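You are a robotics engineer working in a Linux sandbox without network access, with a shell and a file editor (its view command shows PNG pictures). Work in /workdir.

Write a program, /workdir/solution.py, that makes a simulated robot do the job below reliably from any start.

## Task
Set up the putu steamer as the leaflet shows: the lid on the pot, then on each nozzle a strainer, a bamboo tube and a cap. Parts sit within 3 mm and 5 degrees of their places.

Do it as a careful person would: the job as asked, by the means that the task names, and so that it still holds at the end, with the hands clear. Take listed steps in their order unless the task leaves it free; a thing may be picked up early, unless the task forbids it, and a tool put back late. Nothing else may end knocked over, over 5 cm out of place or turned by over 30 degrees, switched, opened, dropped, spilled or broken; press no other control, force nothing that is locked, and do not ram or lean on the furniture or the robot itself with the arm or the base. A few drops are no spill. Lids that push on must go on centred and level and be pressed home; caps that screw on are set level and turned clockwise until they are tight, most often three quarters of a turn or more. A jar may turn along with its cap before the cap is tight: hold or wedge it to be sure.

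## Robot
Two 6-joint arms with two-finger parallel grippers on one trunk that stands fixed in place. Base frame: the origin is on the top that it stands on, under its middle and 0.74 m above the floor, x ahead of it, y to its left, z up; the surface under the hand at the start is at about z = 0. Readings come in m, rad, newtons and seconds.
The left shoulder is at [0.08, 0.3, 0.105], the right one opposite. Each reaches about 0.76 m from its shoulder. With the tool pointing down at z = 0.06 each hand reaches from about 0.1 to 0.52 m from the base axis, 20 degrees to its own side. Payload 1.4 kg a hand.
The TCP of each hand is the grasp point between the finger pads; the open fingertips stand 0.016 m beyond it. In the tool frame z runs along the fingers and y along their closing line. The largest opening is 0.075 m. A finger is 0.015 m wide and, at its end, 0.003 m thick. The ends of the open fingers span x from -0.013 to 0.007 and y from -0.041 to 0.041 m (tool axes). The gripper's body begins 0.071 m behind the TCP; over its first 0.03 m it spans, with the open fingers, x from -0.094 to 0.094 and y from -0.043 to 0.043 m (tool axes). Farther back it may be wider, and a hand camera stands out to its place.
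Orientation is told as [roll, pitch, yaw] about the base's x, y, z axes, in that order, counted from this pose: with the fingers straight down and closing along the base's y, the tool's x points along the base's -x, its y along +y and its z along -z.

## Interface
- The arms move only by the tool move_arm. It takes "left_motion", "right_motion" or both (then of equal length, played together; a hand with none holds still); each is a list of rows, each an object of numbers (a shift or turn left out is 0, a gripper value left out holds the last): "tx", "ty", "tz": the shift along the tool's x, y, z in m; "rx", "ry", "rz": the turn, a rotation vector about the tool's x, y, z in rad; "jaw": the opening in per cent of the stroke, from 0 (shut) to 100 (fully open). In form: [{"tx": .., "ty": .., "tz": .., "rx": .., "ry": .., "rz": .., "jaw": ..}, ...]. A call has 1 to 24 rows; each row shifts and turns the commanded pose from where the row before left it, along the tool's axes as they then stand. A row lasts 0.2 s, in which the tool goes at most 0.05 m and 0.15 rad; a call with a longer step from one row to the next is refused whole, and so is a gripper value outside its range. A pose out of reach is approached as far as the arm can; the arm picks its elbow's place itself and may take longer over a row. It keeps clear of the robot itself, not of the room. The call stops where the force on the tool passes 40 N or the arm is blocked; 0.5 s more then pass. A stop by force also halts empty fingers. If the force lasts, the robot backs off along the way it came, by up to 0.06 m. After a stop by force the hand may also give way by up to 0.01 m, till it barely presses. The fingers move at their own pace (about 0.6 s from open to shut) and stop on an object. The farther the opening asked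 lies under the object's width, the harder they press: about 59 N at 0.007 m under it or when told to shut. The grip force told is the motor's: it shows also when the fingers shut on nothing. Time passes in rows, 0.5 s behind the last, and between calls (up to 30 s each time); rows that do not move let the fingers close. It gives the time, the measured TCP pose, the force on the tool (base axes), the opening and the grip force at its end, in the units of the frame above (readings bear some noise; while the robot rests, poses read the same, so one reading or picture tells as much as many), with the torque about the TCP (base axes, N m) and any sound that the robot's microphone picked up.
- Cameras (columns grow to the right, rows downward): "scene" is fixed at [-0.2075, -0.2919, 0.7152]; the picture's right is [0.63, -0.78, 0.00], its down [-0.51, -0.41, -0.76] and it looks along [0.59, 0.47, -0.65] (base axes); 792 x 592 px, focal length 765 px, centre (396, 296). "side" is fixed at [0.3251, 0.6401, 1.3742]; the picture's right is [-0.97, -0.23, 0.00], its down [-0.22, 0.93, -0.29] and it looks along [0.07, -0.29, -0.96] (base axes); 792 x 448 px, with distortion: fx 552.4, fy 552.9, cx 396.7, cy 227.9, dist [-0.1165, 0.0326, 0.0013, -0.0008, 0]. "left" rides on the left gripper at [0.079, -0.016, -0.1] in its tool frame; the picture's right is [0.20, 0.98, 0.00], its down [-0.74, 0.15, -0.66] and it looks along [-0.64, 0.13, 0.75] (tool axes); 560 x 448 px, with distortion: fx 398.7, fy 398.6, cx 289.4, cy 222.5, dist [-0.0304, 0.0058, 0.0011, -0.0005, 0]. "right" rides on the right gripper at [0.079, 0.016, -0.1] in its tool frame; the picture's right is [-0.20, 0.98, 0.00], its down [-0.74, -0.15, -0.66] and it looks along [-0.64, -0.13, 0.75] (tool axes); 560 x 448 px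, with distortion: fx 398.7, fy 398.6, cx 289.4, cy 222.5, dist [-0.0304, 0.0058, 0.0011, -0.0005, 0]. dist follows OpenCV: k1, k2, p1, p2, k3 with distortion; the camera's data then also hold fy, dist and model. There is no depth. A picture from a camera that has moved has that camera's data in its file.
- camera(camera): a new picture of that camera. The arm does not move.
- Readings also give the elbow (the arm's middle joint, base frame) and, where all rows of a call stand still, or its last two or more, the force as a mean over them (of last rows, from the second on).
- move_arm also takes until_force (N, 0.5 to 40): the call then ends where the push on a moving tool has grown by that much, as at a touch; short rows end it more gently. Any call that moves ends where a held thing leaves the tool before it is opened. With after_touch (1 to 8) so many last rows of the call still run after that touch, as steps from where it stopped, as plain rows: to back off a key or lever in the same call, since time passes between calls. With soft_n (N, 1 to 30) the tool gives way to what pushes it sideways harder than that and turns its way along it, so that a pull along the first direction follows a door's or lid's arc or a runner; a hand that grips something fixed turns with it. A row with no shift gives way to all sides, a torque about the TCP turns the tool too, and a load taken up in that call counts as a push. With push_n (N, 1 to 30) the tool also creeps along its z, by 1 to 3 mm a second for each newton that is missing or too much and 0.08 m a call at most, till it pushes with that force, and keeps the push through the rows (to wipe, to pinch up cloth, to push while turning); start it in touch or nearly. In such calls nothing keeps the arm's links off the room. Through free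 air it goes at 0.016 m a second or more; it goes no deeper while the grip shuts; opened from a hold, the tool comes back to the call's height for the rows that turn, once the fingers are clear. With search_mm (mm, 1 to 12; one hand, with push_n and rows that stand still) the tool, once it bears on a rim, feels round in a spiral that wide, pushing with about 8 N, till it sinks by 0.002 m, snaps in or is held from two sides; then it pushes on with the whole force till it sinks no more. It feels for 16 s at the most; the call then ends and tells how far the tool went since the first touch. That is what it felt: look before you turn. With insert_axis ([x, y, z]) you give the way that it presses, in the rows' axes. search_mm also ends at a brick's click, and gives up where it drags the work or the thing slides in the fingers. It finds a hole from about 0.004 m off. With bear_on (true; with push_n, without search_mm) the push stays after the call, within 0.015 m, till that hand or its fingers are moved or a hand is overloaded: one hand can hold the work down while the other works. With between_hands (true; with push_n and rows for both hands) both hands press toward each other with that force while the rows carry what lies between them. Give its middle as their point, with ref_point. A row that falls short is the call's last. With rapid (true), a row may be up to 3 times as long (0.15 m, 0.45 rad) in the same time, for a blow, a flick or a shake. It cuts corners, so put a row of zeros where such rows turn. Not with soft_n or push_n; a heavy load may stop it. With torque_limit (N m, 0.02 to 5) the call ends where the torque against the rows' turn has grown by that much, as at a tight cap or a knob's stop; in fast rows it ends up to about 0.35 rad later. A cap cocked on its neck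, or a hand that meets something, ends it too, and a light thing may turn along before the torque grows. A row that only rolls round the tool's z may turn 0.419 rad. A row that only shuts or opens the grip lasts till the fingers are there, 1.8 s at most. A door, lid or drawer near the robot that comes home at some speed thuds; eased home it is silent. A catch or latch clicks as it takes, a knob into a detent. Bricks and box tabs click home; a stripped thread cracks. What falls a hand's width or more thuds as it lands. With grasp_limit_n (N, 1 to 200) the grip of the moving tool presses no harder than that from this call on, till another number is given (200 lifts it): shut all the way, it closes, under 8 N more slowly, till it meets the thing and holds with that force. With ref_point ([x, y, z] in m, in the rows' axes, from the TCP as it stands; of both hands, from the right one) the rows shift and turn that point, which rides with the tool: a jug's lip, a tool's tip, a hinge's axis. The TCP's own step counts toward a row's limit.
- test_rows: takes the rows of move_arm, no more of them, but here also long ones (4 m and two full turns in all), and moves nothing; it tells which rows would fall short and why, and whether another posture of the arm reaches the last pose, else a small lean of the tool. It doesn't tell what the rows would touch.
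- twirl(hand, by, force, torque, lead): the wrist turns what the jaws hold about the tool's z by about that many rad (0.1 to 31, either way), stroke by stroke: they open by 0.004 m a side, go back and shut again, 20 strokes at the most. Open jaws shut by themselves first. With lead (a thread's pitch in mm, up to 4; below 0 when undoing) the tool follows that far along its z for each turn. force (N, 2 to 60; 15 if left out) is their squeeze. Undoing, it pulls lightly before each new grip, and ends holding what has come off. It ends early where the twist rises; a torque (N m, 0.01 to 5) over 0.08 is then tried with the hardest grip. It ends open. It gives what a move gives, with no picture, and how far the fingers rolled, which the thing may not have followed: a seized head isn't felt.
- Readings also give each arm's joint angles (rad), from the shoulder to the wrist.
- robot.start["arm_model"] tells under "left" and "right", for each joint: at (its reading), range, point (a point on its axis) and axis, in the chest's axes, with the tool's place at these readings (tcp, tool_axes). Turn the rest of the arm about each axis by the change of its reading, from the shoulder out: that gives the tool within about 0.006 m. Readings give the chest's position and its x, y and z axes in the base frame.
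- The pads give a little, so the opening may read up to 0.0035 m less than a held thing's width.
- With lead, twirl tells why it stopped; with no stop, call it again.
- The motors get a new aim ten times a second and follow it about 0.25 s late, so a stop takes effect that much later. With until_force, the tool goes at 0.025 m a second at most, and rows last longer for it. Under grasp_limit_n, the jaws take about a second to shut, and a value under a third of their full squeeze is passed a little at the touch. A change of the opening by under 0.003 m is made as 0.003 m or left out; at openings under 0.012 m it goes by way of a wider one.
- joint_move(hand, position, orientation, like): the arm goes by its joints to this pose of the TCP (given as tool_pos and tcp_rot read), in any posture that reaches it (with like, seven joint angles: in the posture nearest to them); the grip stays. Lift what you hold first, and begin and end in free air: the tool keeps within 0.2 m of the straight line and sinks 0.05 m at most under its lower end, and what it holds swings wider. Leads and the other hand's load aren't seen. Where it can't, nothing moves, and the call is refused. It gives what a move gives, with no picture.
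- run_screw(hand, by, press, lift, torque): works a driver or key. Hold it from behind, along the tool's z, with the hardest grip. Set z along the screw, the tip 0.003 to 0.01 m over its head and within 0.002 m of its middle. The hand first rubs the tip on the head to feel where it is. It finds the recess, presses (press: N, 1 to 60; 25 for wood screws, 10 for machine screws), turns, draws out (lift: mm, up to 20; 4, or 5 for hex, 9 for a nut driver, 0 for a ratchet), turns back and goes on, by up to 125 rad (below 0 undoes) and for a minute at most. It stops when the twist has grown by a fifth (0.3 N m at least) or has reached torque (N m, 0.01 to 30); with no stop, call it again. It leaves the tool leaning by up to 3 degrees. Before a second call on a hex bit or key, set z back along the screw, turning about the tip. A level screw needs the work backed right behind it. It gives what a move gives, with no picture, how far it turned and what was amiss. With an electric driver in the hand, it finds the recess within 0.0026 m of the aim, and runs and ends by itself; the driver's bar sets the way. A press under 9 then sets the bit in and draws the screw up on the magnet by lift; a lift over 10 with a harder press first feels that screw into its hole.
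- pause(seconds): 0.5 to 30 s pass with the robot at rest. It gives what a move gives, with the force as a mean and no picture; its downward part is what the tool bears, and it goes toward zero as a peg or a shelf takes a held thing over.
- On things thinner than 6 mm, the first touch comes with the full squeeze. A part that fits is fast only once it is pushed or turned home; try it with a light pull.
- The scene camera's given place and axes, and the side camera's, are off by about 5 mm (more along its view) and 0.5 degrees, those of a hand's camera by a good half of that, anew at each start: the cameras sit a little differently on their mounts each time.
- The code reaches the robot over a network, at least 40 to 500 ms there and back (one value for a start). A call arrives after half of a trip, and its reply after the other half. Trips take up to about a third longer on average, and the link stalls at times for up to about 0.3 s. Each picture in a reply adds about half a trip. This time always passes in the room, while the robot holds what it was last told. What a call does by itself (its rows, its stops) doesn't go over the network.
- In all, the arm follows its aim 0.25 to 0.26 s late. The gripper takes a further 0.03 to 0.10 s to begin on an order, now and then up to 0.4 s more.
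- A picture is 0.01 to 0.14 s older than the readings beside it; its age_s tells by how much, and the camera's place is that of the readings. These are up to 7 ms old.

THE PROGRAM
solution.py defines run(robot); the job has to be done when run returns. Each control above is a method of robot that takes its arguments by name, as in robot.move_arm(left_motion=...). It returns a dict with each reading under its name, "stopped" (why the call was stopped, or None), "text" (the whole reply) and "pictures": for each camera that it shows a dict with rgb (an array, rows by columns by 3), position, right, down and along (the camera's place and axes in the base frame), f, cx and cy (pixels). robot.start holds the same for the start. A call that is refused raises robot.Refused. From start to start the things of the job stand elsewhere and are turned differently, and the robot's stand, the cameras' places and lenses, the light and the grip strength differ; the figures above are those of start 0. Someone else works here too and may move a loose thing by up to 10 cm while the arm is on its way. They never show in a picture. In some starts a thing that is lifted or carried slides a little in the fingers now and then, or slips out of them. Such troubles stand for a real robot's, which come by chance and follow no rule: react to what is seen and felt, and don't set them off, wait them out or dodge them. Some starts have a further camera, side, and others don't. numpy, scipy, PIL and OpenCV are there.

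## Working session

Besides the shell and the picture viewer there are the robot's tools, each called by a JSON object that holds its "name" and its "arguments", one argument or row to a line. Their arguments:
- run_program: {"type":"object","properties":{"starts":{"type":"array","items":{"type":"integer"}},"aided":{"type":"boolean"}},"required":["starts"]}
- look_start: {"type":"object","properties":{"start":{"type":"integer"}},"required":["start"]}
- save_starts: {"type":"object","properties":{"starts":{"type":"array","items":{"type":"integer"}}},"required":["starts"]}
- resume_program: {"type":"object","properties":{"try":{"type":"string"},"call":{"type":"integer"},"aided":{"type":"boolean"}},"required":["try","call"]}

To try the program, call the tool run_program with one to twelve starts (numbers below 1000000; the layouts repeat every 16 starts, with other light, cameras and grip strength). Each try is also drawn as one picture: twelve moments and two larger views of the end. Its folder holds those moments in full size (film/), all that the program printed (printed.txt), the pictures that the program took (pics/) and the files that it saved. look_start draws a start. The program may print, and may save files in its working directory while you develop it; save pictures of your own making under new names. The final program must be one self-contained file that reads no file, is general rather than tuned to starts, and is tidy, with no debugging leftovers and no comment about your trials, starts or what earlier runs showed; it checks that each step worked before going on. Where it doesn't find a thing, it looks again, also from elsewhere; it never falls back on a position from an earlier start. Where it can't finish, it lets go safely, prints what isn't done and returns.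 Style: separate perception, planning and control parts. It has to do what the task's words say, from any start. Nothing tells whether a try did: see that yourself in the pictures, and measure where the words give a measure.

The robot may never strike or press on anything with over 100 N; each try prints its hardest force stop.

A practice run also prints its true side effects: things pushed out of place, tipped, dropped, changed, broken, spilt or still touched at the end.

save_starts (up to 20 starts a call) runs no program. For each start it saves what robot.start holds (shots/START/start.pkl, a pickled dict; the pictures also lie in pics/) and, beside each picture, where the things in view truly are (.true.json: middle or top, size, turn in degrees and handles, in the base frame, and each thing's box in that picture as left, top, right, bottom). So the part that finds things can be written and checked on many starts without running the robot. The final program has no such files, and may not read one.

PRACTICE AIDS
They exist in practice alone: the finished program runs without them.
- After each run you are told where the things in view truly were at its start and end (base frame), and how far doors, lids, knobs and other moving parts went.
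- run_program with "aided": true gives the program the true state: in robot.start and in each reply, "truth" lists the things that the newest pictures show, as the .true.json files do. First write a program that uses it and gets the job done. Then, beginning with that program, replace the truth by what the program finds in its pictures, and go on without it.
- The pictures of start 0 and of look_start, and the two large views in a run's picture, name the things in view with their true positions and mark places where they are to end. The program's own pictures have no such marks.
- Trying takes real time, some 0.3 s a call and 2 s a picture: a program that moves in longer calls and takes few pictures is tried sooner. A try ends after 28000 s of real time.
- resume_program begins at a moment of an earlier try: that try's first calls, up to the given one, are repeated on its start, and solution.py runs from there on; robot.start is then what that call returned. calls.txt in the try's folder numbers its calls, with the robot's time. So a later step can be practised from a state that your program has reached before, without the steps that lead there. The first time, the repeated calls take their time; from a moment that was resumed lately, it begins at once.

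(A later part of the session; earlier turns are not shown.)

{"name": "run_program", "arguments": {
  "starts": [153,154,155,156,157,158,159,160,177,162,163,164]
}}

```text
start 153: the program ran to its end; ended at 609 s after 318 calls; force stops 0; side effects: none; picture: runs/027_start153/film.png
truly, at the start (base frame, m): putu pot middle [0.274, 0.24, 0.038], turned -27.0 degrees; nozzle lid middle [0.662, 0.334, 0.019], turned -126.0 degrees; brass strainer middle [0.381, 0.379, 0.007], turned 23.0 degrees; bamboo tube middle [0.564, 0.177, 0.04], turned 138.0 degrees; wooden cap middle [0.46, 0.407, 0.015], turned -68.0 degrees; brass strainer middle [0.625, 0.572, 0.007], turned 115.0 degrees; bamboo tube middle [0.342, -0.029, 0.04], turned 72.0 degrees; wooden cap middle [0.197, 0.062, 0.015], turned -115.0 degrees; brass strainer middle [0.486, 0.564, 0.007], turned -80.0 degrees; bamboo tube middle [0.296, -0.091, 0.04], turned -71.0 degrees; wooden cap middle [0.162, -0.137, 0.015], turned 166.0 degrees; steamer leaflet middle [0.589, -0.117, 0.133], turned -127.0 degrees
truly, at the end (base frame, m): putu pot middle [0.274, 0.24, 0.038], turned -27.0 degrees; nozzle lid middle [0.275, 0.239, 0.086], turned -174.0 degrees; bamboo tube middle [0.325, 0.276, 0.118], turned 137.0 degrees; wooden cap middle [0.218, 0.263, 0.165], turned -81.0 degrees; bamboo tube middle [0.281, 0.178, 0.118], turned 132.0 degrees; wooden cap middle [0.325, 0.276, 0.165], turned -67.0 degrees; bamboo tube middle [0.218, 0.264, 0.118], turned -12.0 degrees; wooden cap middle [0.282, 0.178, 0.165], turned -146.0 degrees; steamer leaflet middle [0.589, -0.117, 0.133], turned -127.0 degrees
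The steamer is set up.

start 154: the program ran to its end; ended at 576 s after 363 calls; force stops 0; side effects: none; picture: runs/027_start154/film.png
truly, at the start (base frame, m): putu pot middle [0.394, 0.001, 0.038], turned 179.0 degrees; nozzle lid middle [0.664, -0.042, 0.019], turned 174.0 degrees; brass strainer middle [0.201, -0.08, 0.007], turned 50.0 degrees; bamboo tube middle [0.189, -0.174, 0.04], turned 168.0 degrees; wooden cap middle [0.327, 0.201, 0.015], turned 47.0 degrees; brass strainer middle [0.634, 0.126, 0.007], turned -12.0 degrees; bamboo tube middle [0.125, -0.003, 0.04], turned 143.0 degrees; wooden cap middle [0.417, -0.158, 0.015], turned 142.0 degrees; brass strainer middle [0.506, 0.143, 0.007], turned 107.0 degrees; bamboo tube middle [0.186, 0.172, 0.04], turned 3.0 degrees; wooden cap middle [0.219, -0.001, 0.015], turned 1.0 degrees; steamer leaflet middle [0.444, -0.347, 0.133], turned -172.0 degrees
truly, at the end (base frame, m): putu pot middle [0.394, 0.001, 0.038], turned 179.0 degrees; nozzle lid middle [0.395, 0.0, 0.086], turned 174.0 degrees; bamboo tube middle [0.345, 0.037, 0.118], turned -154.0 degrees; wooden cap middle [0.345, 0.036, 0.165], turned 24.0 degrees; bamboo tube middle [0.389, -0.063, 0.118], turned 168.0 degrees; wooden cap middle [0.453, 0.026, 0.165], turned 107.0 degrees; bamboo tube middle [0.452, 0.026, 0.118], turned 11.0 degrees; wooden cap middle [0.389, -0.063, 0.165], turned 13.0 degrees; steamer leaflet middle [0.444, -0.347, 0.133], turned -172.0 degrees
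The steamer is set up.

start 155: the program ran to its end; ended at 613 s after 369 calls; force stops 0; side effects: none; picture: runs/027_start155/film.png
truly, at the start (base frame, m): putu pot middle [0.338, 0.129, 0.038], turned -135.0 degrees; nozzle lid middle [0.588, 0.252, 0.019], turned -138.0 degrees; brass strainer middle [0.138, 0.199, 0.007], turned 21.0 degrees; bamboo tube middle [0.28, 0.291, 0.04], turned -35.0 degrees; wooden cap middle [0.305, -0.153, 0.015], turned 67.0 degrees; brass strainer middle [0.3, 0.397, 0.007], turned -16.0 degrees; bamboo tube middle [0.249, -0.041, 0.04], turned 157.0 degrees; wooden cap middle [0.085, 0.114, 0.015], turned -33.0 degrees; brass strainer middle [0.473, 0.409, 0.007], turned -39.0 degrees; bamboo tube middle [0.419, -0.029, 0.04], turned -169.0 degrees; wooden cap middle [0.13, -0.102, 0.015], turned 152.0 degrees; steamer leaflet middle [0.548, -0.144, 0.133], turned -133.0 degrees
truly, at the end (base frame, m): putu pot middle [0.338, 0.129, 0.038], turned -135.0 degrees; nozzle lid middle [0.338, 0.128, 0.086], turned -174.0 degrees; bamboo tube middle [0.389, 0.165, 0.118], turned -71.0 degrees; wooden cap middle [0.346, 0.067, 0.165], turned 90.0 degrees; bamboo tube middle [0.345, 0.067, 0.118], turned -179.0 degrees; wooden cap middle [0.283, 0.154, 0.165], turned -32.0 degrees; bamboo tube middle [0.282, 0.154, 0.118], turned 178.0 degrees; wooden cap middle [0.389, 0.166, 0.165], turned -148.0 degrees; steamer leaflet middle [0.548, -0.144, 0.133], turned -133.0 degrees
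The steamer is set up.

start 156: the program ran to its end; ended at 524 s after 311 calls; force stops 0; side effects: none; picture: runs/027_start156/film.png
truly, at the start (base frame, m): putu pot middle [0.409, 0.27, 0.038], turned -135.0 degrees; nozzle lid middle [0.627, 0.383, 0.019], turned -132.0 degrees; brass strainer middle [0.555, 0.531, 0.007], turned 145.0 degrees; bamboo tube middle [0.304, 0.115, 0.04], turned -157.0 degrees; wooden cap middle [0.198, 0.369, 0.015], turned -151.0 degrees; brass strainer middle [0.485, 0.586, 0.007], turned -90.0 degrees; bamboo tube middle [0.173, 0.239, 0.04], turned -60.0 degrees; wooden cap middle [0.225, 0.169, 0.015], turned 95.0 degrees; brass strainer middle [0.496, 0.474, 0.007], turned -48.0 degrees; bamboo tube middle [0.131, -0.087, 0.04], turned 0.0 degrees; wooden cap middle [0.181, -0.002, 0.015], turned -146.0 degrees; steamer leaflet middle [0.653, 0.029, 0.133], turned -127.0 degrees
truly, at the end (base frame, m): putu pot middle [0.409, 0.27, 0.038], turned -135.0 degrees; nozzle lid middle [0.409, 0.27, 0.086], turned -114.0 degrees; bamboo tube middle [0.403, 0.332, 0.118], turned -121.0 degrees; wooden cap middle [0.36, 0.235, 0.165], turned 101.0 degrees; bamboo tube middle [0.465, 0.245, 0.118], turned -72.0 degrees; wooden cap middle [0.404, 0.332, 0.165], turned 107.0 degrees; bamboo tube middle [0.359, 0.235, 0.118], turned 72.0 degrees; wooden cap middle [0.466, 0.246, 0.165], turned -86.0 degrees
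Setback: stopped in row 7 (left hand): the held thing left the tool; the commanded pose is now the measured one
The steamer is set up.

start 157: the program ran to its end; ended at 481 s after 290 calls; force stops 0; side effects: none; picture: runs/027_start157/film.png
truly, at the start (base frame, m): putu pot middle [0.387, 0.159, 0.038], turned -52.0 degrees; nozzle lid middle [0.564, 0.339, 0.019], turned -147.0 degrees; brass strainer middle [0.371, 0.372, 0.007], turned 148.0 degrees; bamboo tube middle [0.3, 0.394, 0.04], turned 114.0 degrees; wooden cap middle [0.208, 0.033, 0.015], turned 138.0 degrees; brass strainer middle [0.517, 0.583, 0.007], turned 75.0 degrees; bamboo tube middle [0.15, 0.075, 0.04], turned -42.0 degrees; wooden cap middle [0.193, 0.251, 0.015], turned 59.0 degrees; brass strainer middle [0.414, 0.466, 0.007], turned 32.0 degrees; bamboo tube middle [0.106, 0.128, 0.04], turned -21.0 degrees; wooden cap middle [0.266, -0.039, 0.015], turned 60.0 degrees; steamer leaflet middle [0.609, -0.018, 0.133], turned -144.0 degrees
truly, at the end (base frame, m): putu pot middle [0.387, 0.159, 0.038], turned -52.0 degrees; nozzle lid middle [0.388, 0.159, 0.086], turned -174.0 degrees; bamboo tube middle [0.439, 0.195, 0.118], turned 78.0 degrees; wooden cap middle [0.439, 0.194, 0.165], turned -173.0 degrees; bamboo tube middle [0.395, 0.098, 0.118], turned -7.0 degrees; wooden cap middle [0.332, 0.185, 0.165], turned 119.0 degrees; bamboo tube middle [0.331, 0.185, 0.118], turned -9.0 degrees; wooden cap middle [0.395, 0.098, 0.165], turned 97.0 degrees
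The steamer is set up.

start 158: the program ran to its end; ended at 490 s after 315 calls; force stops 0; side effects: none; picture: runs/027_start158/film.png
truly, at the start (base frame, m): putu pot middle [0.379, 0.192, 0.038], turned -33.0 degrees; nozzle lid middle [0.712, 0.355, 0.019], turned -131.0 degrees; brass strainer middle [0.496, 0.412, 0.007], turned 81.0 degrees; bamboo tube middle [0.176, -0.142, 0.04], turned 110.0 degrees; wooden cap middle [0.246, -0.015, 0.015], turned -14.0 degrees; brass strainer middle [0.572, 0.151, 0.007], turned -82.0 degrees; bamboo tube middle [0.389, -0.037, 0.04], turned -82.0 degrees; wooden cap middle [0.114, 0.063, 0.015], turned -71.0 degrees; brass strainer middle [0.446, 0.49, 0.007], turned 33.0 degrees; bamboo tube middle [0.505, 0.072, 0.04], turned 134.0 degrees; wooden cap middle [0.306, -0.113, 0.015], turned 176.0 degrees; steamer leaflet middle [0.588, -0.082, 0.133], turned -134.0 degrees
truly, at the end (base frame, m): putu pot middle [0.379, 0.192, 0.038], turned -33.0 degrees; nozzle lid middle [0.378, 0.191, 0.086], turned -162.0 degrees; bamboo tube middle [0.318, 0.204, 0.118], turned 158.0 degrees; wooden cap middle [0.399, 0.131, 0.165], turned 22.0 degrees; bamboo tube middle [0.398, 0.131, 0.118], turned -58.0 degrees; wooden cap middle [0.319, 0.204, 0.165], turned -35.0 degrees; bamboo tube middle [0.42, 0.236, 0.118], turned 122.0 degrees; wooden cap middle [0.42, 0.236, 0.165], turned -136.0 degrees; steamer leaflet middle [0.588, -0.082, 0.133], turned -134.0 degrees
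The steamer is set up.

start 159: the program ran to its end; ended at 533 s after 328 calls; force stops 0; side effects: none; picture: runs/027_start159/film.png
truly, at the start (base frame, m): putu pot middle [0.287, 0.344, 0.038], turned -141.0 degrees; nozzle lid middle [0.662, 0.433, 0.019], turned -130.0 degrees; brass strainer middle [0.33, 0.582, 0.007], turned 103.0 degrees; bamboo tube middle [0.57, 0.269, 0.04], turned 170.0 degrees; wooden cap middle [0.397, 0.49, 0.015], turned 61.0 degrees; brass strainer middle [0.474, 0.403, 0.007], turned 27.0 degrees; bamboo tube middle [0.348, 0.172, 0.04], turned -165.0 degrees; wooden cap middle [0.136, 0.04, 0.015], turned -44.0 degrees; brass strainer middle [0.425, 0.617, 0.007], turned 174.0 degrees; bamboo tube middle [0.283, -0.046, 0.04], turned -176.0 degrees; wooden cap middle [0.149, 0.189, 0.015], turned 113.0 degrees; steamer leaflet middle [0.644, 0.031, 0.133], turned -130.0 degrees
truly, at the end (base frame, m): putu pot middle [0.287, 0.344, 0.038], turned -141.0 degrees; nozzle lid middle [0.289, 0.344, 0.086], turned -102.0 degrees; bamboo tube middle [0.27, 0.403, 0.118], turned -167.0 degrees; wooden cap middle [0.271, 0.402, 0.165], turned 98.0 degrees; bamboo tube middle [0.35, 0.331, 0.118], turned -128.0 degrees; wooden cap middle [0.351, 0.331, 0.165], turned 41.0 degrees; bamboo tube middle [0.247, 0.299, 0.118], turned -116.0 degrees; wooden cap middle [0.248, 0.299, 0.165], turned 78.0 degrees
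Setback: the planned grip on the lid doesn't fit any more
Setback: stopped in row 14 (left hand): the held thing left the tool; the commanded pose is now the measured one
The steamer is set up.

start 160: the program ran to its end; ended at 438 s after 275 calls; force stops 0; side effects: none; picture: runs/027_start160/film.png
truly, at the start (base frame, m): putu pot middle [0.366, 0.125, 0.038], turned -50.0 degrees; nozzle lid middle [0.602, 0.298, 0.019], turned -137.0 degrees; brass strainer middle [0.419, 0.329, 0.007], turned -87.0 degrees; bamboo tube middle [0.281, 0.294, 0.04], turned 68.0 degrees; wooden cap middle [0.199, 0.242, 0.015], turned 131.0 degrees; brass strainer middle [0.443, 0.421, 0.007], turned 110.0 degrees; bamboo tube middle [0.457, -0.025, 0.04], turned 98.0 degrees; wooden cap middle [0.352, -0.198, 0.015], turned 115.0 degrees; brass strainer middle [0.547, 0.448, 0.007], turned 150.0 degrees; bamboo tube middle [0.171, -0.041, 0.04], turned -98.0 degrees; wooden cap middle [0.237, -0.108, 0.015], turned -82.0 degrees; steamer leaflet middle [0.647, -0.081, 0.133], turned -139.0 degrees
truly, at the end (base frame, m): putu pot middle [0.366, 0.125, 0.038], turned -50.0 degrees; nozzle lid middle [0.367, 0.125, 0.086], turned -176.0 degrees; bamboo tube middle [0.419, 0.16, 0.118], turned 30.0 degrees; wooden cap middle [0.313, 0.154, 0.165], turned 52.0 degrees; bamboo tube middle [0.312, 0.153, 0.118], turned 97.0 degrees; wooden cap middle [0.42, 0.16, 0.165], turned 148.0 degrees; bamboo tube middle [0.372, 0.064, 0.118], turned -64.0 degrees; wooden cap middle [0.372, 0.064, 0.165], turned -47.0 degrees
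The steamer is set up.

start 177: the program ran to its end; ended at 740 s after 436 calls; force stops 0; side effects: none; picture: runs/027_start177/film.png
truly, at the start (base frame, m): putu pot middle [0.4, 0.193, 0.038], turned -8.0 degrees; nozzle lid middle [0.729, -0.06, 0.019], turned 170.0 degrees; brass strainer middle [0.453, -0.147, 0.007], turned 133.0 degrees; bamboo tube middle [0.155, -0.041, 0.04], turned -170.0 degrees; wooden cap middle [0.192, 0.042, 0.015], turned -8.0 degrees; brass strainer middle [0.593, 0.167, 0.007], turned 57.0 degrees; bamboo tube middle [0.252, -0.049, 0.04], turned -72.0 degrees; wooden cap middle [0.202, 0.2, 0.015], turned -86.0 degrees; brass strainer middle [0.758, 0.181, 0.007], turned 173.0 degrees; bamboo tube middle [0.391, -0.014, 0.04], turned -118.0 degrees; wooden cap middle [0.073, 0.09, 0.015], turned -134.0 degrees; steamer leaflet middle [0.473, -0.346, 0.133], turned -170.0 degrees
truly, at the end (base frame, m): putu pot middle [0.341, 0.12, 0.038], turned -8.0 degrees; nozzle lid middle [0.34, 0.12, 0.086], turned -163.0 degrees; bamboo tube middle [0.28, 0.133, 0.118], turned -134.0 degrees; wooden cap middle [0.359, 0.06, 0.165], turned 16.0 degrees; bamboo tube middle [0.382, 0.165, 0.118], turned -38.0 degrees; wooden cap middle [0.28, 0.133, 0.165], turned -135.0 degrees; bamboo tube middle [0.358, 0.061, 0.118], turned -106.0 degrees; wooden cap middle [0.383, 0.165, 0.165], turned -38.0 degrees; steamer leaflet middle [0.473, -0.346, 0.133], turned -170.0 degrees
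Setback: the strainer can't be put down there as it lies in the fingers
The steamer is set up.

start 162: the program ran to its end; ended at 467 s after 288 calls; force stops 0; side effects: none; picture: runs/027_start162/film.png
truly, at the start (base frame, m): putu pot middle [0.409, 0.199, 0.038], turned -135.0 degrees; nozzle lid middle [0.665, 0.38, 0.019], turned -127.0 degrees; brass strainer middle [0.276, 0.343, 0.007], turned 125.0 degrees; bamboo tube middle [0.312, 0.026, 0.04], turned -7.0 degrees; wooden cap middle [0.153, 0.175, 0.015], turned 106.0 degrees; brass strainer middle [0.502, 0.322, 0.007], turned 18.0 degrees; bamboo tube middle [0.23, 0.067, 0.04], turned 85.0 degrees; wooden cap middle [0.459, -0.136, 0.015], turned 66.0 degrees; brass strainer middle [0.587, 0.549, 0.007], turned -55.0 degrees; bamboo tube middle [0.408, -0.017, 0.04], turned 172.0 degrees; wooden cap middle [0.271, 0.134, 0.015], turned -42.0 degrees; steamer leaflet middle [0.694, 0.04, 0.133], turned -132.0 degrees
truly, at the end (base frame, m): putu pot middle [0.409, 0.199, 0.038], turned -135.0 degrees; nozzle lid middle [0.41, 0.199, 0.086], turned -150.0 degrees; bamboo tube middle [0.441, 0.145, 0.118], turned 17.0 degrees; wooden cap middle [0.44, 0.252, 0.165], turned -146.0 degrees; bamboo tube middle [0.348, 0.198, 0.118], turned 110.0 degrees; wooden cap middle [0.349, 0.198, 0.165], turned 90.0 degrees; bamboo tube middle [0.44, 0.253, 0.118], turned -150.0 degrees; wooden cap middle [0.442, 0.145, 0.165], turned -78.0 degrees
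The steamer is set up.

start 163: the program ran to its end; ended at 585 s after 327 calls; force stops 0; side effects: none; picture: runs/027_start163/film.png
truly, at the start (base frame, m): putu pot middle [0.456, 0.286, 0.038], turned -124.0 degrees; nozzle lid middle [0.676, 0.427, 0.019], turned 134.0 degrees; brass strainer middle [0.604, 0.576, 0.007], turned 160.0 degrees; bamboo tube middle [0.372, 0.034, 0.04], turned 117.0 degrees; wooden cap middle [0.253, 0.118, 0.015], turned -5.0 degrees; brass strainer middle [0.499, 0.484, 0.007], turned -155.0 degrees; bamboo tube middle [0.104, 0.094, 0.04], turned 127.0 degrees; wooden cap middle [0.151, 0.18, 0.015], turned -128.0 degrees; brass strainer middle [0.573, 0.655, 0.007], turned -36.0 degrees; bamboo tube middle [0.302, 0.205, 0.04], turned -167.0 degrees; wooden cap middle [0.292, -0.041, 0.015], turned 147.0 degrees; steamer leaflet middle [0.659, 0.032, 0.133], turned -134.0 degrees
truly, at the end (base frame, m): putu pot middle [0.456, 0.285, 0.038], turned -124.0 degrees; nozzle lid middle [0.458, 0.285, 0.086], turned 138.0 degrees; bamboo tube middle [0.519, 0.272, 0.118], turned 153.0 degrees; wooden cap middle [0.44, 0.344, 0.165], turned 43.0 degrees; bamboo tube middle [0.416, 0.24, 0.118], turned 176.0 degrees; wooden cap middle [0.416, 0.24, 0.165], turned -8.0 degrees; bamboo tube middle [0.439, 0.344, 0.118], turned -131.0 degrees; wooden cap middle [0.52, 0.272, 0.165], turned -165.0 degrees
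The steamer is set up.

start 164: the program ran to its end; ended at 529 s after 300 calls; force stops 0; side effects: none; picture: runs/027_start164/film.png
truly, at the start (base frame, m): putu pot middle [0.356, 0.316, 0.038], turned 141.0 degrees; nozzle lid middle [0.643, 0.386, 0.019], turned -57.0 degrees; brass strainer middle [0.455, 0.097, 0.007], turned 109.0 degrees; bamboo tube middle [0.347, -0.112, 0.04], turned -170.0 degrees; wooden cap middle [0.269, 0.09, 0.015], turned 109.0 degrees; brass strainer middle [0.536, 0.154, 0.007], turned 155.0 degrees; bamboo tube middle [0.48, 0.197, 0.04], turned -48.0 degrees; wooden cap middle [0.344, 0.048, 0.015], turned -138.0 degrees; brass strainer middle [0.439, 0.47, 0.007], turned 120.0 degrees; bamboo tube middle [0.121, 0.082, 0.04], turned -64.0 degrees; wooden cap middle [0.248, -0.008, 0.015], turned -133.0 degrees; steamer leaflet middle [0.673, 0.044, 0.133], turned -137.0 degrees
truly, at the end (base frame, m): putu pot middle [0.356, 0.316, 0.038], turned 141.0 degrees; nozzle lid middle [0.355, 0.315, 0.086], turned -66.0 degrees; bamboo tube middle [0.348, 0.254, 0.118], turned -139.0 degrees; wooden cap middle [0.349, 0.254, 0.165], turned 145.0 degrees; bamboo tube middle [0.412, 0.34, 0.118], turned -27.0 degrees; wooden cap middle [0.307, 0.352, 0.165], turned -91.0 degrees; bamboo tube middle [0.306, 0.352, 0.118], turned 83.0 degrees; wooden cap middle [0.413, 0.34, 0.165], turned -62.0 degrees
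Setback: stopped in row 6 (left hand): the held thing left the tool; the commanded pose is now the measured one
Setback: the tube isn't where it was
The steamer is set up.
```

```bash
cd /workdir/runs/027_start177; ls; ls pics | head -20; ls pics | wc -l; ls film; head -30 calls.txt | cut -c1-220; cat /workdir/dev/chk.py
```

```text
calls.txt
film
film.png
pics
printed.txt
solution.py
000_left.json
000_left.png
000_right.json
000_right.png
000_scene.json
000_scene.png
000_side.json
000_side.png
003_left.json
003_left.png
006_left.json
006_left.png
009_right.json
009_right.png
012_right.json
012_right.png
013_scene.json
013_scene.png
014_side.json
014_side.png
358
00_0s.png
01_47s.png
02_108s.png
03_157s.png
04_220s.png
05_316s.png
06_419s.png
07_466s.png
08_510s.png
09_583s.png
10_693s.png
11_740s.png
1 7.5 s move_arm
2 7.6 s camera
3 9.0 s joint_move
4 11.7 s move_arm
5 11.8 s camera
6 15.9 s move_arm
7 16.0 s camera
8 17.1 s joint_move
9 19.9 s move_arm
10 20.0 s camera
11 20.5 s camera
12 21.3 s camera
13 23.5 s move_arm
14 28.5 s move_arm
15 28.7 s camera
16 31.2 s move_arm
17 34.6 s move_arm
18 34.7 s camera
19 37.0 s move_arm
20 40.3 s move_arm
21 40.4 s camera
22 40.9 s camera
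23 41.8 s camera
24 46.7 s move_arm
25 51.5 s move_arm
26 56.1 s move_arm
27 56.3 s camera
28 58.7 s move_arm
29 58.8 s camera
30 60.5 s move_arm
# the last hand picture after the last strainer's release, for each try of a run
import glob,re,sys,pickle
from lib import *
ims=[]
for d in sorted(glob.glob(f'/workdir/runs/{sys.argv[1]}_start*')):
    L=open(d+'/log.txt').read().split('\n'); i=[k for k,l in enumerate(L) if l.startswith('release strainer')]
    if not i: continue
    l=next(l for l in L[i[-1]:] if l.startswith('  #')); n=int(l.split()[0][1:]); run=os.path.basename(d).replace('_start','.')
    x=loadlook(run,n); im=cv2.resize(np.asarray(x['data']['rgb'])[::-1,::-1,::-1].copy(),(400,320),interpolation=cv2.INTER_AREA)
    cv2.putText(im,run,(3,14),0,.5,(0,0,255),1,cv2.LINE_AA); ims.append(im)
grid(ims,4)
```

View /workdir/runs/027_start177/film.png

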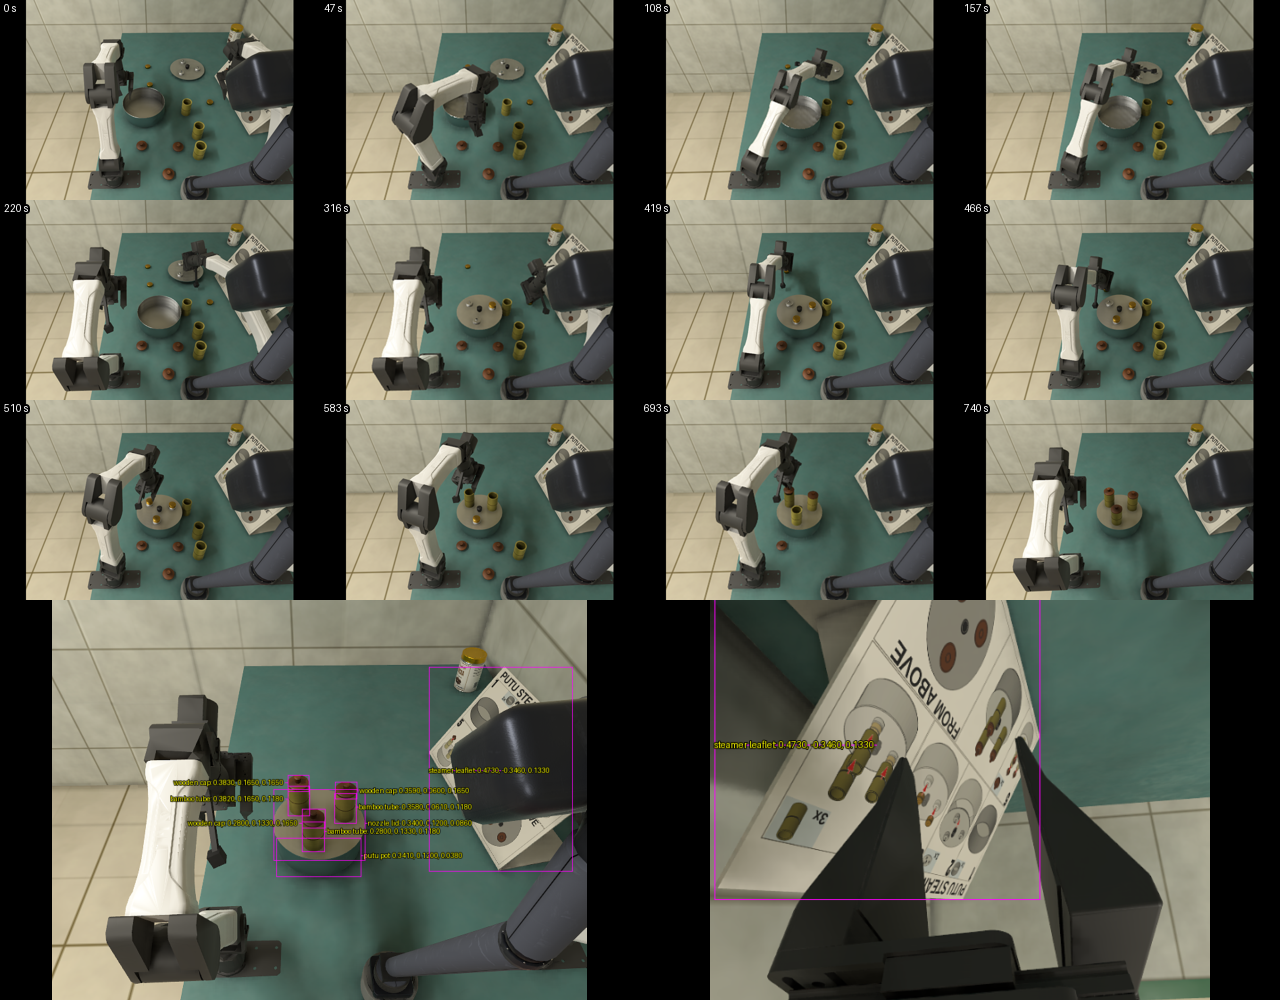

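```bash
cd /workdir/runs/027_start177; ls pics | grep png | head -40 | tr '\n' ' '; python - <<'E'
import cv2,glob,numpy as np,json,os
fs=sorted(glob.glob('pics/*.png'))[:24]
ims=[]
for f in fs:
    im=cv2.imread(f); im=cv2.resize(im,(266,213),interpolation=cv2.INTER_AREA)
    j=json.load(open(f[:-3]+'json'))
    cv2.putText(im,os.path.basename(f)[:-4]+' z=%.2f'%j['position'][2],(3,14),0,.5,(0,0,255),1,cv2.LINE_AA); ims.append(im)
rows=[np.hstack(ims[i:i+6]) for i in range(0,24,6)]
cv2.imwrite('/workdir/v/a.png',np.vstack(rows))
E
```

```text
000_left.png 000_right.png 000_scene.png 000_side.png 003_left.png 006_left.png 009_right.png 012_right.png 013_scene.png 014_side.png 018_left.png 022_left.png 026_left.png 027_scene.png 028_side.png 034_left.png 036_left.png 043_scene.png 044_side.png 048_left.png 049_scene.png 050_side.png 053_left.png 054_scene.png 055_side.png 061_left.png 063_left.png 071_scene.png 072_side.png 075_left.png 076_scene.png 077_side.png 082_left.png 084_left.png 091_scene.png 092_side.png 096_left.png 097_scene.png 098_side.png 104_right.png 
```

View /workdir/v/a.png

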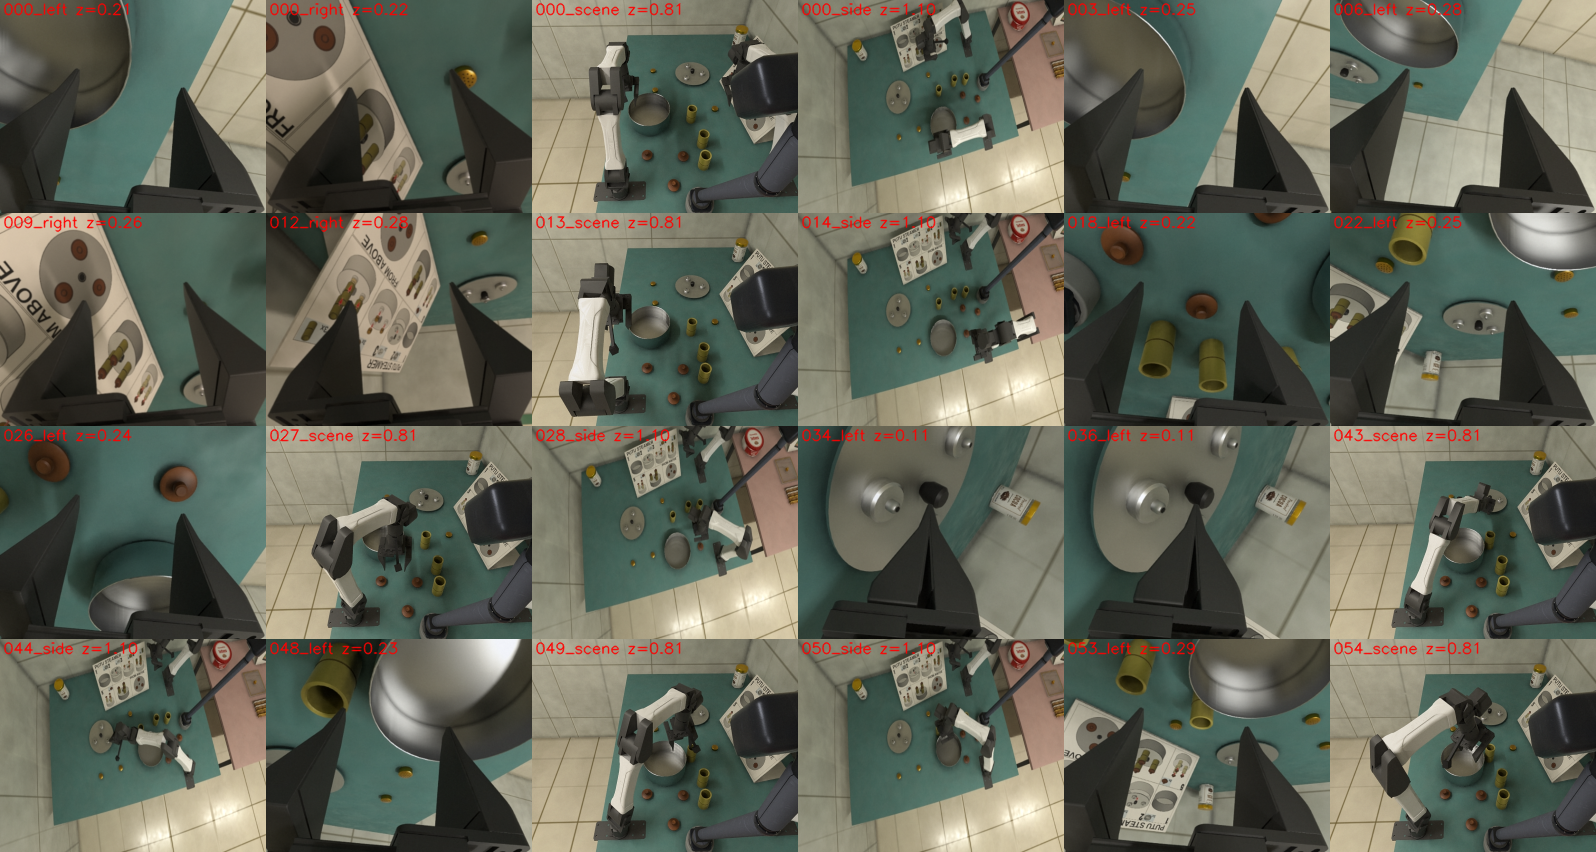

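```bash
cd /workdir/runs; cat 027_start177/pics/018_left.json; cat > /workdir/dev/chkf.py <<'E'
# last clear close view of each strainer on its nozzle, for tries without logs
import cv2,glob,numpy as np,json,os,sys
T={153:[(.325,.276),(.281,.178),(.218,.264)],154:[(.345,.037),(.389,-.063),(.452,.026)],155:[(.389,.165),(.345,.067),(.282,.154)],
156:[(.403,.332),(.465,.245),(.359,.235)],157:[(.439,.195),(.395,.098),(.331,.185)],158:[(.318,.204),(.398,.131),(.42,.236)],
159:[(.27,.403),(.35,.331),(.247,.299)],160:[(.419,.16),(.312,.153),(.372,.064)],177:[(.28,.133),(.382,.165),(.358,.061)],
162:[(.441,.145),(.348,.198),(.44,.253)],163:[(.519,.272),(.416,.24),(.439,.344)],164:[(.348,.254),(.412,.34),(.306,.352)]}
ims=[]
for s,ts in T.items():
    d=f'/workdir/runs/027_start{s}/pics'
    fs=[f for f in sorted(glob.glob(d+'/*.png')) if 'left' in f or 'right' in f]
    info=[]
    for f in fs:
        j=json.load(open(f[:-3]+'json')); im=cv2.imread(f); h=cv2.cvtColor(im,cv2.COLOR_BGR2HSV)
        m=((h[...,0]>=14)&(h[...,0]<=23)&(h[...,1]>170)&(h[...,2]>70)).astype(np.uint8)
        m=cv2.morphologyEx(m,cv2.MORPH_CLOSE,np.ones((7,7),np.uint8))
        info.append((f,j,im,cv2.connectedComponentsWithStats(m)))
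    for t in ts:
        best=None
        for f,j,im,(n,lab,st,c) in info:
            v=np.array([*t,.102])-j['position']; z=v@j['along']
            if not .05<z<.24: continue
            u=np.array([v@j['right'],v@j['down']])/z*j['f']+[j['cx'],j['cy']]; r=.016/z*j['f']
            for k in range(1,n):
                if np.hypot(*(c[k]-u))<1.5*r and 2.3*r*r<st[k,4]<5.5*r*r and min(st[k,2:4])>1.3*r and max(st[k,2:4])<2.8*r: best=(f,im,c[k],r)
        if best is None: ims.append(np.zeros((170,170,3),np.uint8)); print('none',s,t); continue
        f,im,c,r=best; w=int(4.4*r)
        x=cv2.resize(cv2.getRectSubPix(im,(w,w),tuple(map(float,c))),(170,170),interpolation=cv2.INTER_CUBIC)[::-1,::-1].copy()
        cv2.putText(x,f'{s}:{os.path.basename(f)[:3]}',(3,14),0,.5,(0,0,255),1,cv2.LINE_AA); ims.append(x)
cv2.imwrite('/workdir/v/a.png',np.vstack([np.hstack(ims[i:i+9]) for i in range(0,36,9)]))
E
python /workdir/dev/chkf.py
```

```text
{"position": [0.1249, 0.2106, 0.2243], "right": [0.9258, 0.3775, 0.0181], "down": [0.2638, -0.6797, 0.6844], "along": [0.2707, -0.629, -0.7288], "f": 398.7, "cx": 289.4, "cy": 222.5, "fy": 398.6, "dist": [-0.0304, 0.0058, 0.0011, -0.0005, 0], "model": "radial", "age_s": 0.042}
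```

View /workdir/v/a.png

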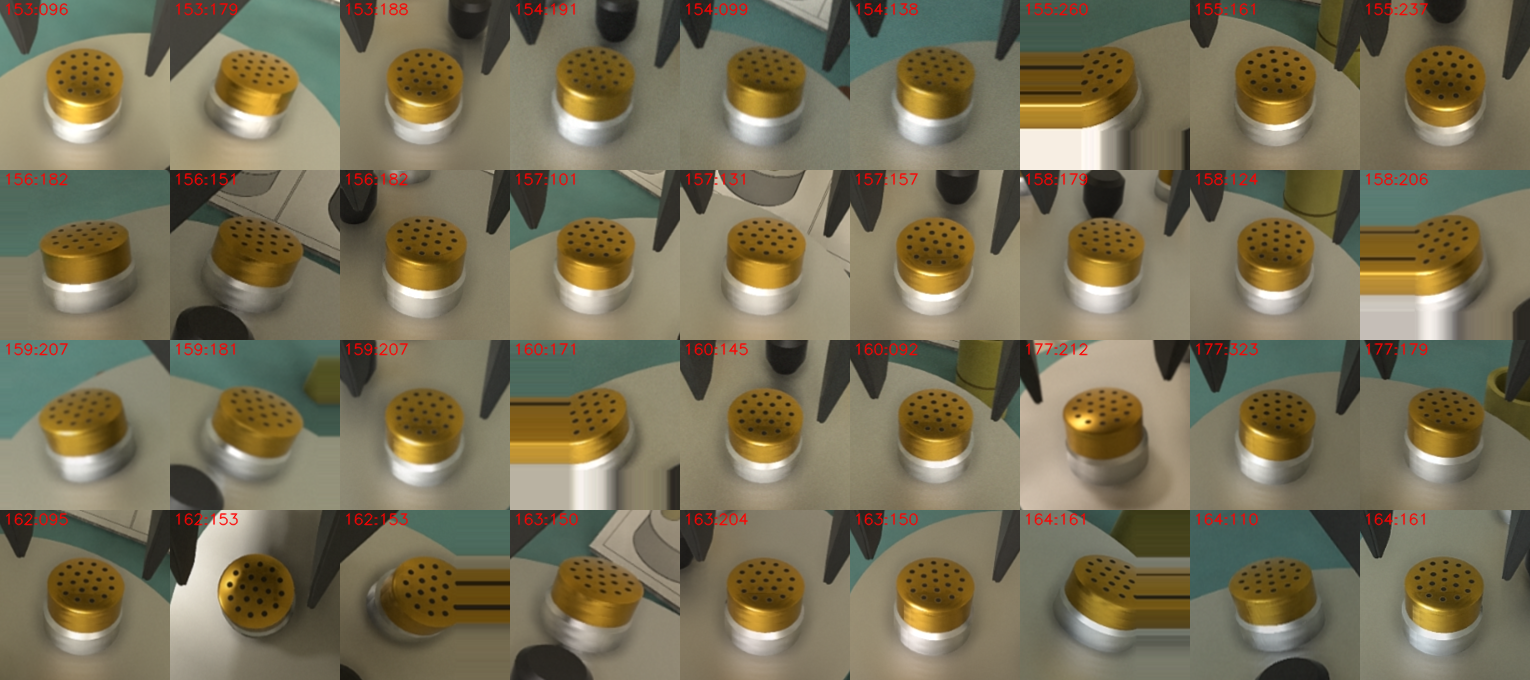

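```bash
cd /workdir; cmp solution.py runs/027_start164/solution.py && echo same; awk 'length>120' solution.py | wc -l; python -m pyflakes solution.py 2>&1 | head; cat dev/src/c_arm.py | head -140; python - <<'E'
import numpy as np
R={153:((.274,.24),(.275,.239),-174,[(.325,.276),(.281,.178),(.218,.264)],[(.218,.263),(.325,.276),(.282,.178)]),
154:((.394,.001),(.395,0),174,[(.345,.037),(.389,-.063),(.452,.026)],[(.345,.036),(.453,.026),(.389,-.063)]),
155:((.338,.129),(.338,.128),-174,[(.389,.165),(.345,.067),(.282,.154)],[(.346,.067),(.283,.154),(.389,.166)]),
156:((.409,.27),(.409,.27),-114,[(.403,.332),(.465,.245),(.359,.235)],[(.36,.235),(.404,.332),(.466,.246)]),
157:((.387,.159),(.388,.159),-174,[(.439,.195),(.395,.098),(.331,.185)],[(.439,.194),(.332,.185),(.395,.098)]),
158:((.379,.192),(.378,.191),-162,[(.318,.204),(.398,.131),(.42,.236)],[(.399,.131),(.319,.204),(.42,.236)]),
159:((.287,.344),(.289,.344),-102,[(.27,.403),(.35,.331),(.247,.299)],[(.271,.402),(.351,.331),(.248,.299)]),
160:((.366,.125),(.367,.125),-176,[(.419,.16),(.312,.153),(.372,.064)],[(.313,.154),(.42,.16),(.372,.064)]),
177:((.341,.12),(.34,.12),-163,[(.28,.133),(.382,.165),(.358,.061)],[(.359,.06),(.28,.133),(.383,.165)]),
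162:((.409,.199),(.41,.199),-150,[(.441,.145),(.348,.198),(.44,.253)],[(.44,.252),(.349,.198),(.442,.145)]),
163:((.456,.285),(.458,.285),138,[(.519,.272),(.416,.24),(.439,.344)],[(.44,.344),(.416,.24),(.52,.272)]),
164:((.356,.316),(.355,.315),-66,[(.348,.254),(.412,.34),(.306,.352)],[(.349,.254),(.307,.352),(.413,.34)])}
for s,(p,l,y,T,C) in R.items():
    p,l,T,C=map(np.array,(p,l,T,C)); a=np.radians(y+90+120*np.arange(3)); N=l+.062*np.c_[np.cos(a),np.sin(a)]
    d=lambda A,B:1e3*np.linalg.norm(A[:,None]-B,axis=2).min(1).max()
    print(s,'lid %.1f tube %.1f cap %.1f'%(1e3*np.linalg.norm(p-l),d(T,N),d(C,T)))
E
```

```text
same
0
python3.13: No module named pyflakes


# ======================================================================================================
# Model of the arms
# ======================================================================================================

FULL_OPENING = 0.075
TOOL_DOWN = np.diag([-1.0, 1.0, -1.0])


def tool_rotation(heading, tilt):
    """The tool leaning from straight down towards a heading, with its closing line level."""
    return turn_about(2, heading) @ turn_about(1, -np.asarray(tilt, float)) @ TOOL_DOWN


def beads(first, last, count):
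    """Spheres (x, y, z, radius) in a row from one to another, given in mm."""
    return MM * np.linspace(first, last, count)


FINGER_BEADS = np.vstack([  # x, outwards from the pad, z, radius
    beads((5.5, 1.5, 14.5, 1.5), (-11.5, 1.5, 14.5, 1.5), 3),
    beads((5, 2.5, 6, 2.5), (-14, 2.5, 6, 2.5), 3),
    beads((4, 3.5, -4, 3.5), (-17, 3.5, -4, 3.5), 3),
    beads((2, 5, -15, 5), (-22, 5, -15, 5), 3),
    beads((0, 8, -27, 7.5), (-32, 8, -27, 7.5), 3),
    beads((-2, 11, -40, 10), (-50, 11, -40, 10), 4),
    beads((-5, 14, -55, 13), (-73, 14, -55, 13), 4)])
FINGER_CORNERS = MM * np.array([(7, 0, 16), (7, 3, 16), (-11, 0, 16), (-11, 3, 16), (7, 2, -60), (7, 23, -50),
                                (7, 24, -62), (-66, 2, -60), (-66, 24, -60)])
FINGER_EDGES = np.array([  # the outline of the open left hand's fingers for its own camera, in mm
    [(8.9, -39.5, 8.3), (9.8, -43.0, -14.8)], [(10.0, -44.6, -19.8), (11.4, -55.5, -48.8)],
    [(-12.1, -36.7, 4.6), (-48.4, -38.3, -46.6)], [(8.8, -36.8, 11.1), (8.8, -38.8, 11.1)],
    [(5.7, -36.3, 11.2), (-7.3, -36.8, 10.8)], [(5.9, 41.7, 8.9), (6.5, 45.2, -14.1)],
    [(6.6, 47.7, -19.1), (7.1, 59.0, -48.0)], [(-14.9, 37.6, 5.2), (-44.0, 37.5, -35.8)],
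    [(5.8, 39.1, 15.9), (5.7, 41.1, 16.0)]])
PALM = Solid(MM * np.array(list(itertools.product((-94, 10), (-60, 60), (-66, -90)))))
MOTOR_BEADS = np.vstack([beads((x, -32, -77, 18), (x, 32, -77, 18), 3) for x in (-8, -44, -79)]
                        + [beads((-44, 0, -110, 36), (-44, 0, -166, 36), 3)])
STAND_BEADS = np.vstack([beads((0, 0, 15, 55), (0, 0, 60, 50), 2), beads((-10, 0, 100, 30), (-153, 5, 540, 30), 13),
                         beads((-155, 5, 590, 35), (-158, 5, 680, 45), 3),
                         beads((-112, -20, 655, 62), (-112, 60, 655, 62), 2)]
                        + [beads((x, y - 85, -12, 24), (x, y + 85, -12, 24), 7) for x in (45, 75) for y in (300, -300)])


class ArmModel:
    """Kinematics and outline of one arm. Joint angles are the six that move, from the shoulder on."""

    LOW = np.array([-2.583, -1.536, 0.035, -1.536, 0.035, -2.059])
    HIGH = np.array([3.019, 2.059, 3.054, 1.536, 3.107, 2.059])
    STRAIGHT = np.array([0, 0, 0, 0, np.pi / 2, 0])
    UPPER_ARM, FOREARM, ELBOW_BEND = 0.264, np.hypot(0.06, 0.245), np.arctan2(0.06, 0.245)
    PIVOTS = np.array([(0, 0, 0), (0.02, 0, 0), (0.02, 0, 0.264), (-0.04, 0, 0.509), (-0.04, 0, 0.583),
                       (-0.04, 0, 0.583)])
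    WRIST_TO_TOOL = np.array([0.044, 0, 0.1663])
    MASSES = (0, 1.3, 0.9, 0.45, 0.35, 0.55)
    CENTRES = ((0, 0, 0), (0.02, 0, 0.13), (-0.03, 0, 0.385), (-0.04, 0, 0.56), (-0.04, 0, 0.59), (-0.035, 0, 0.66))

    def __init__(self, side):
        self.sign = 1 if side == "left" else -1
        self.origin = np.array([0.06, 0.3 * self.sign, 0.105])
        self.axes = np.array([(0, 0, -self.sign), (0, 1, 0), (0, 1, 0), (0, 1, 0), (-self.sign, 0, 0),
                              (0, 0, -self.sign)], float)
        camera = (87, -16 * self.sign, -110)
        self.hand_beads = np.vstack([MOTOR_BEADS, beads((0, -5 * self.sign, -110, 7), (*camera, 7), 5)[:-1],
                                     beads((*camera, 14), (*camera, 14), 1)])
        self.link_beads = [beads((0, 0, -85, 42), (15, 0, 0, 45), 3),
                           beads((20, 0, 55, 36), (20, 0, 210, 36), 4),
                           np.vstack([beads((20, 0, 264, 50), (-35, 0, 310, 46), 2),
                                      beads((-40, 0, 365, 33), (-40, 0, 465, 33), 3)]),
                           beads((-40, 0, 509, 42), (-100, 0, 580, 42), 3)]

    def links(self, joints):
        """How each of the six links has moved from where it is in the straight, upright arm."""
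        turns = turn((np.asarray(joints) - self.STRAIGHT)[..., None] * self.axes)
        moves = pose(self.PIVOTS - np.einsum("...jab,jb->...ja", turns, self.PIVOTS), turns)
        frames = [pose(self.origin)]
        for joint in range(6):
            frames.append(frames[-1] @ moves[..., joint, :, :])
        return frames[1:]

    def tool(self, joints):
        return self.links(joints)[5] @ pose(self.PIVOTS[5] + self.WRIST_TO_TOOL)

    def solve(self, tool):
        """Joint angles for one or many tool poses, with the elbow up; NaN where out of reach."""
        wrist = carry(tool, -self.WRIST_TO_TOOL) - self.origin
        swing = np.arctan2(wrist[..., 1], wrist[..., 0])
        local = turn_about(2, -swing) @ tool[..., :3, :3]
        yaw = np.arcsin(np.clip(local[..., 1, 2], -1, 1))
        pitch = np.arctan2(local[..., 0, 2], local[..., 2, 2]) % (2 * np.pi)
        out = np.hypot(wrist[..., 0], wrist[..., 1]) - 0.02 - 0.074 * np.sin(pitch)
        up = wrist[..., 2] - 0.074 * np.cos(pitch)
        cosine = (out ** 2 + up ** 2 - self.UPPER_ARM ** 2 - self.FOREARM ** 2) / (2 * self.UPPER_ARM * self.FOREARM)
        bend = np.arccos(np.where(np.abs(cosine) <= 1, cosine, np.nan))
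        shoulder = np.arctan2(out, up) - np.arctan2(self.FOREARM * np.sin(bend),
                                                    self.UPPER_ARM + self.FOREARM * np.cos(bend))
        elbow = bend + self.ELBOW_BEND
        rest = turn_about(0, yaw) @ turn_about(1, -pitch) @ local
        return np.stack([-self.sign * swing, shoulder, elbow, pitch - shoulder - elbow, np.pi / 2 + self.sign * yaw,
                         -self.sign * np.arctan2(rest[..., 1, 0], rest[..., 0, 0])], axis=-1)

    def leeway(self, joints):
        """How far the joints are from their stops and from postures in which the arm steers badly."""
        low = np.maximum(self.LOW, [-2.3, -0.9, self.ELBOW_BEND + 0.1, -9, 0.4, -9])
        high = np.minimum(self.HIGH, [2.3, 9, 2.95, 9, np.pi - 0.4, 9])
        wrist = carry(self.links(joints)[4], self.PIVOTS[4]) - self.origin
        swing = -self.sign * joints[..., 0]
        out = wrist[..., 0] * np.cos(swing) + wrist[..., 1] * np.sin(swing)
        return np.nan_to_num(np.minimum(np.minimum(joints - low, high - joints).min(axis=-1), 5 * (out - 0.08)), nan=-1)

    def torques(self, joints, load):
        """The joints' torques from the arm's weight and a mass at the tool."""
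        frames = self.links(joints)
        mass, moment, torques = load, load * carry(frames[5], self.PIVOTS[5] + self.WRIST_TO_TOOL), []
        for joint in range(5, -1, -1):
            frame = frames[joint]
            mass, moment = mass + self.MASSES[joint], moment + self.MASSES[joint] * carry(frame, self.CENTRES[joint])
            twist = np.cross(moment - mass * carry(frame, self.PIVOTS[joint]), [0, 0, -9.81])
            torques.insert(0, (twist * (frame[..., :3, :3] @ self.axes[joint])).sum(axis=-1))
        return np.stack(torques, axis=-1)

    def finger_beads(self, opening):
        return np.vstack([(FINGER_BEADS + [0, opening / 2, 0, 0]) * [1, side, 1, 1] for side in (1, -1)])

    def fingers(self, opening):
        return [Solid((FINGER_CORNERS + [0, opening / 2, 0]) * [1, side, 1]) for side in (1, -1)]

    def outline(self, joints, opening):
        """Spheres that cover the fingers, the rest of the hand and the links: centres and radii."""
        frames = self.links(joints)
        groups = [(self.tool(joints), np.vstack([self.finger_beads(opening), self.hand_beads]))]
        groups += list(zip(frames, self.link_beads))
        return (np.concatenate([carry(frame, spheres[:, :3]) for frame, spheres in groups], axis=-2),
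                np.concatenate([spheres[:, 3] for _, spheres in groups]))
153 lid 1.4 tube 0.8 cap 1.0
154 lid 1.4 tube 1.4 cap 1.0
155 lid 1.0 tube 1.0 cap 1.0
156 lid 0.0 tube 1.5 cap 1.4
157 lid 1.0 tube 1.0 cap 1.0
158 lid 1.4 tube 1.3 cap 1.0
159 lid 2.0 tube 1.2 cap 1.4
160 lid 1.0 tube 1.1 cap 1.4
177 lid 1.0 tube 1.0 cap 1.4
162 lid 1.0 tube 1.0 cap 1.0
163 lid 2.0 tube 1.2 cap 1.0
164 lid 1.4 tube 1.3 cap 1.0
```

```bash
cd /workdir/runs; for s in 156 159 164; do echo == $s; grep -v -E "camera$|move_arm$|joint_move$|pause$" 027_start$s/calls.txt | head -5; done; python - <<'E'
import cv2,numpy as np
ims=[cv2.imread(f'/workdir/runs/027_start{s}/film.png')[:600] for s in (156,159,164)]
cv2.imwrite('/workdir/v/a.png',np.vstack(ims))
E
```

```text
== 156
== 159
== 164
```

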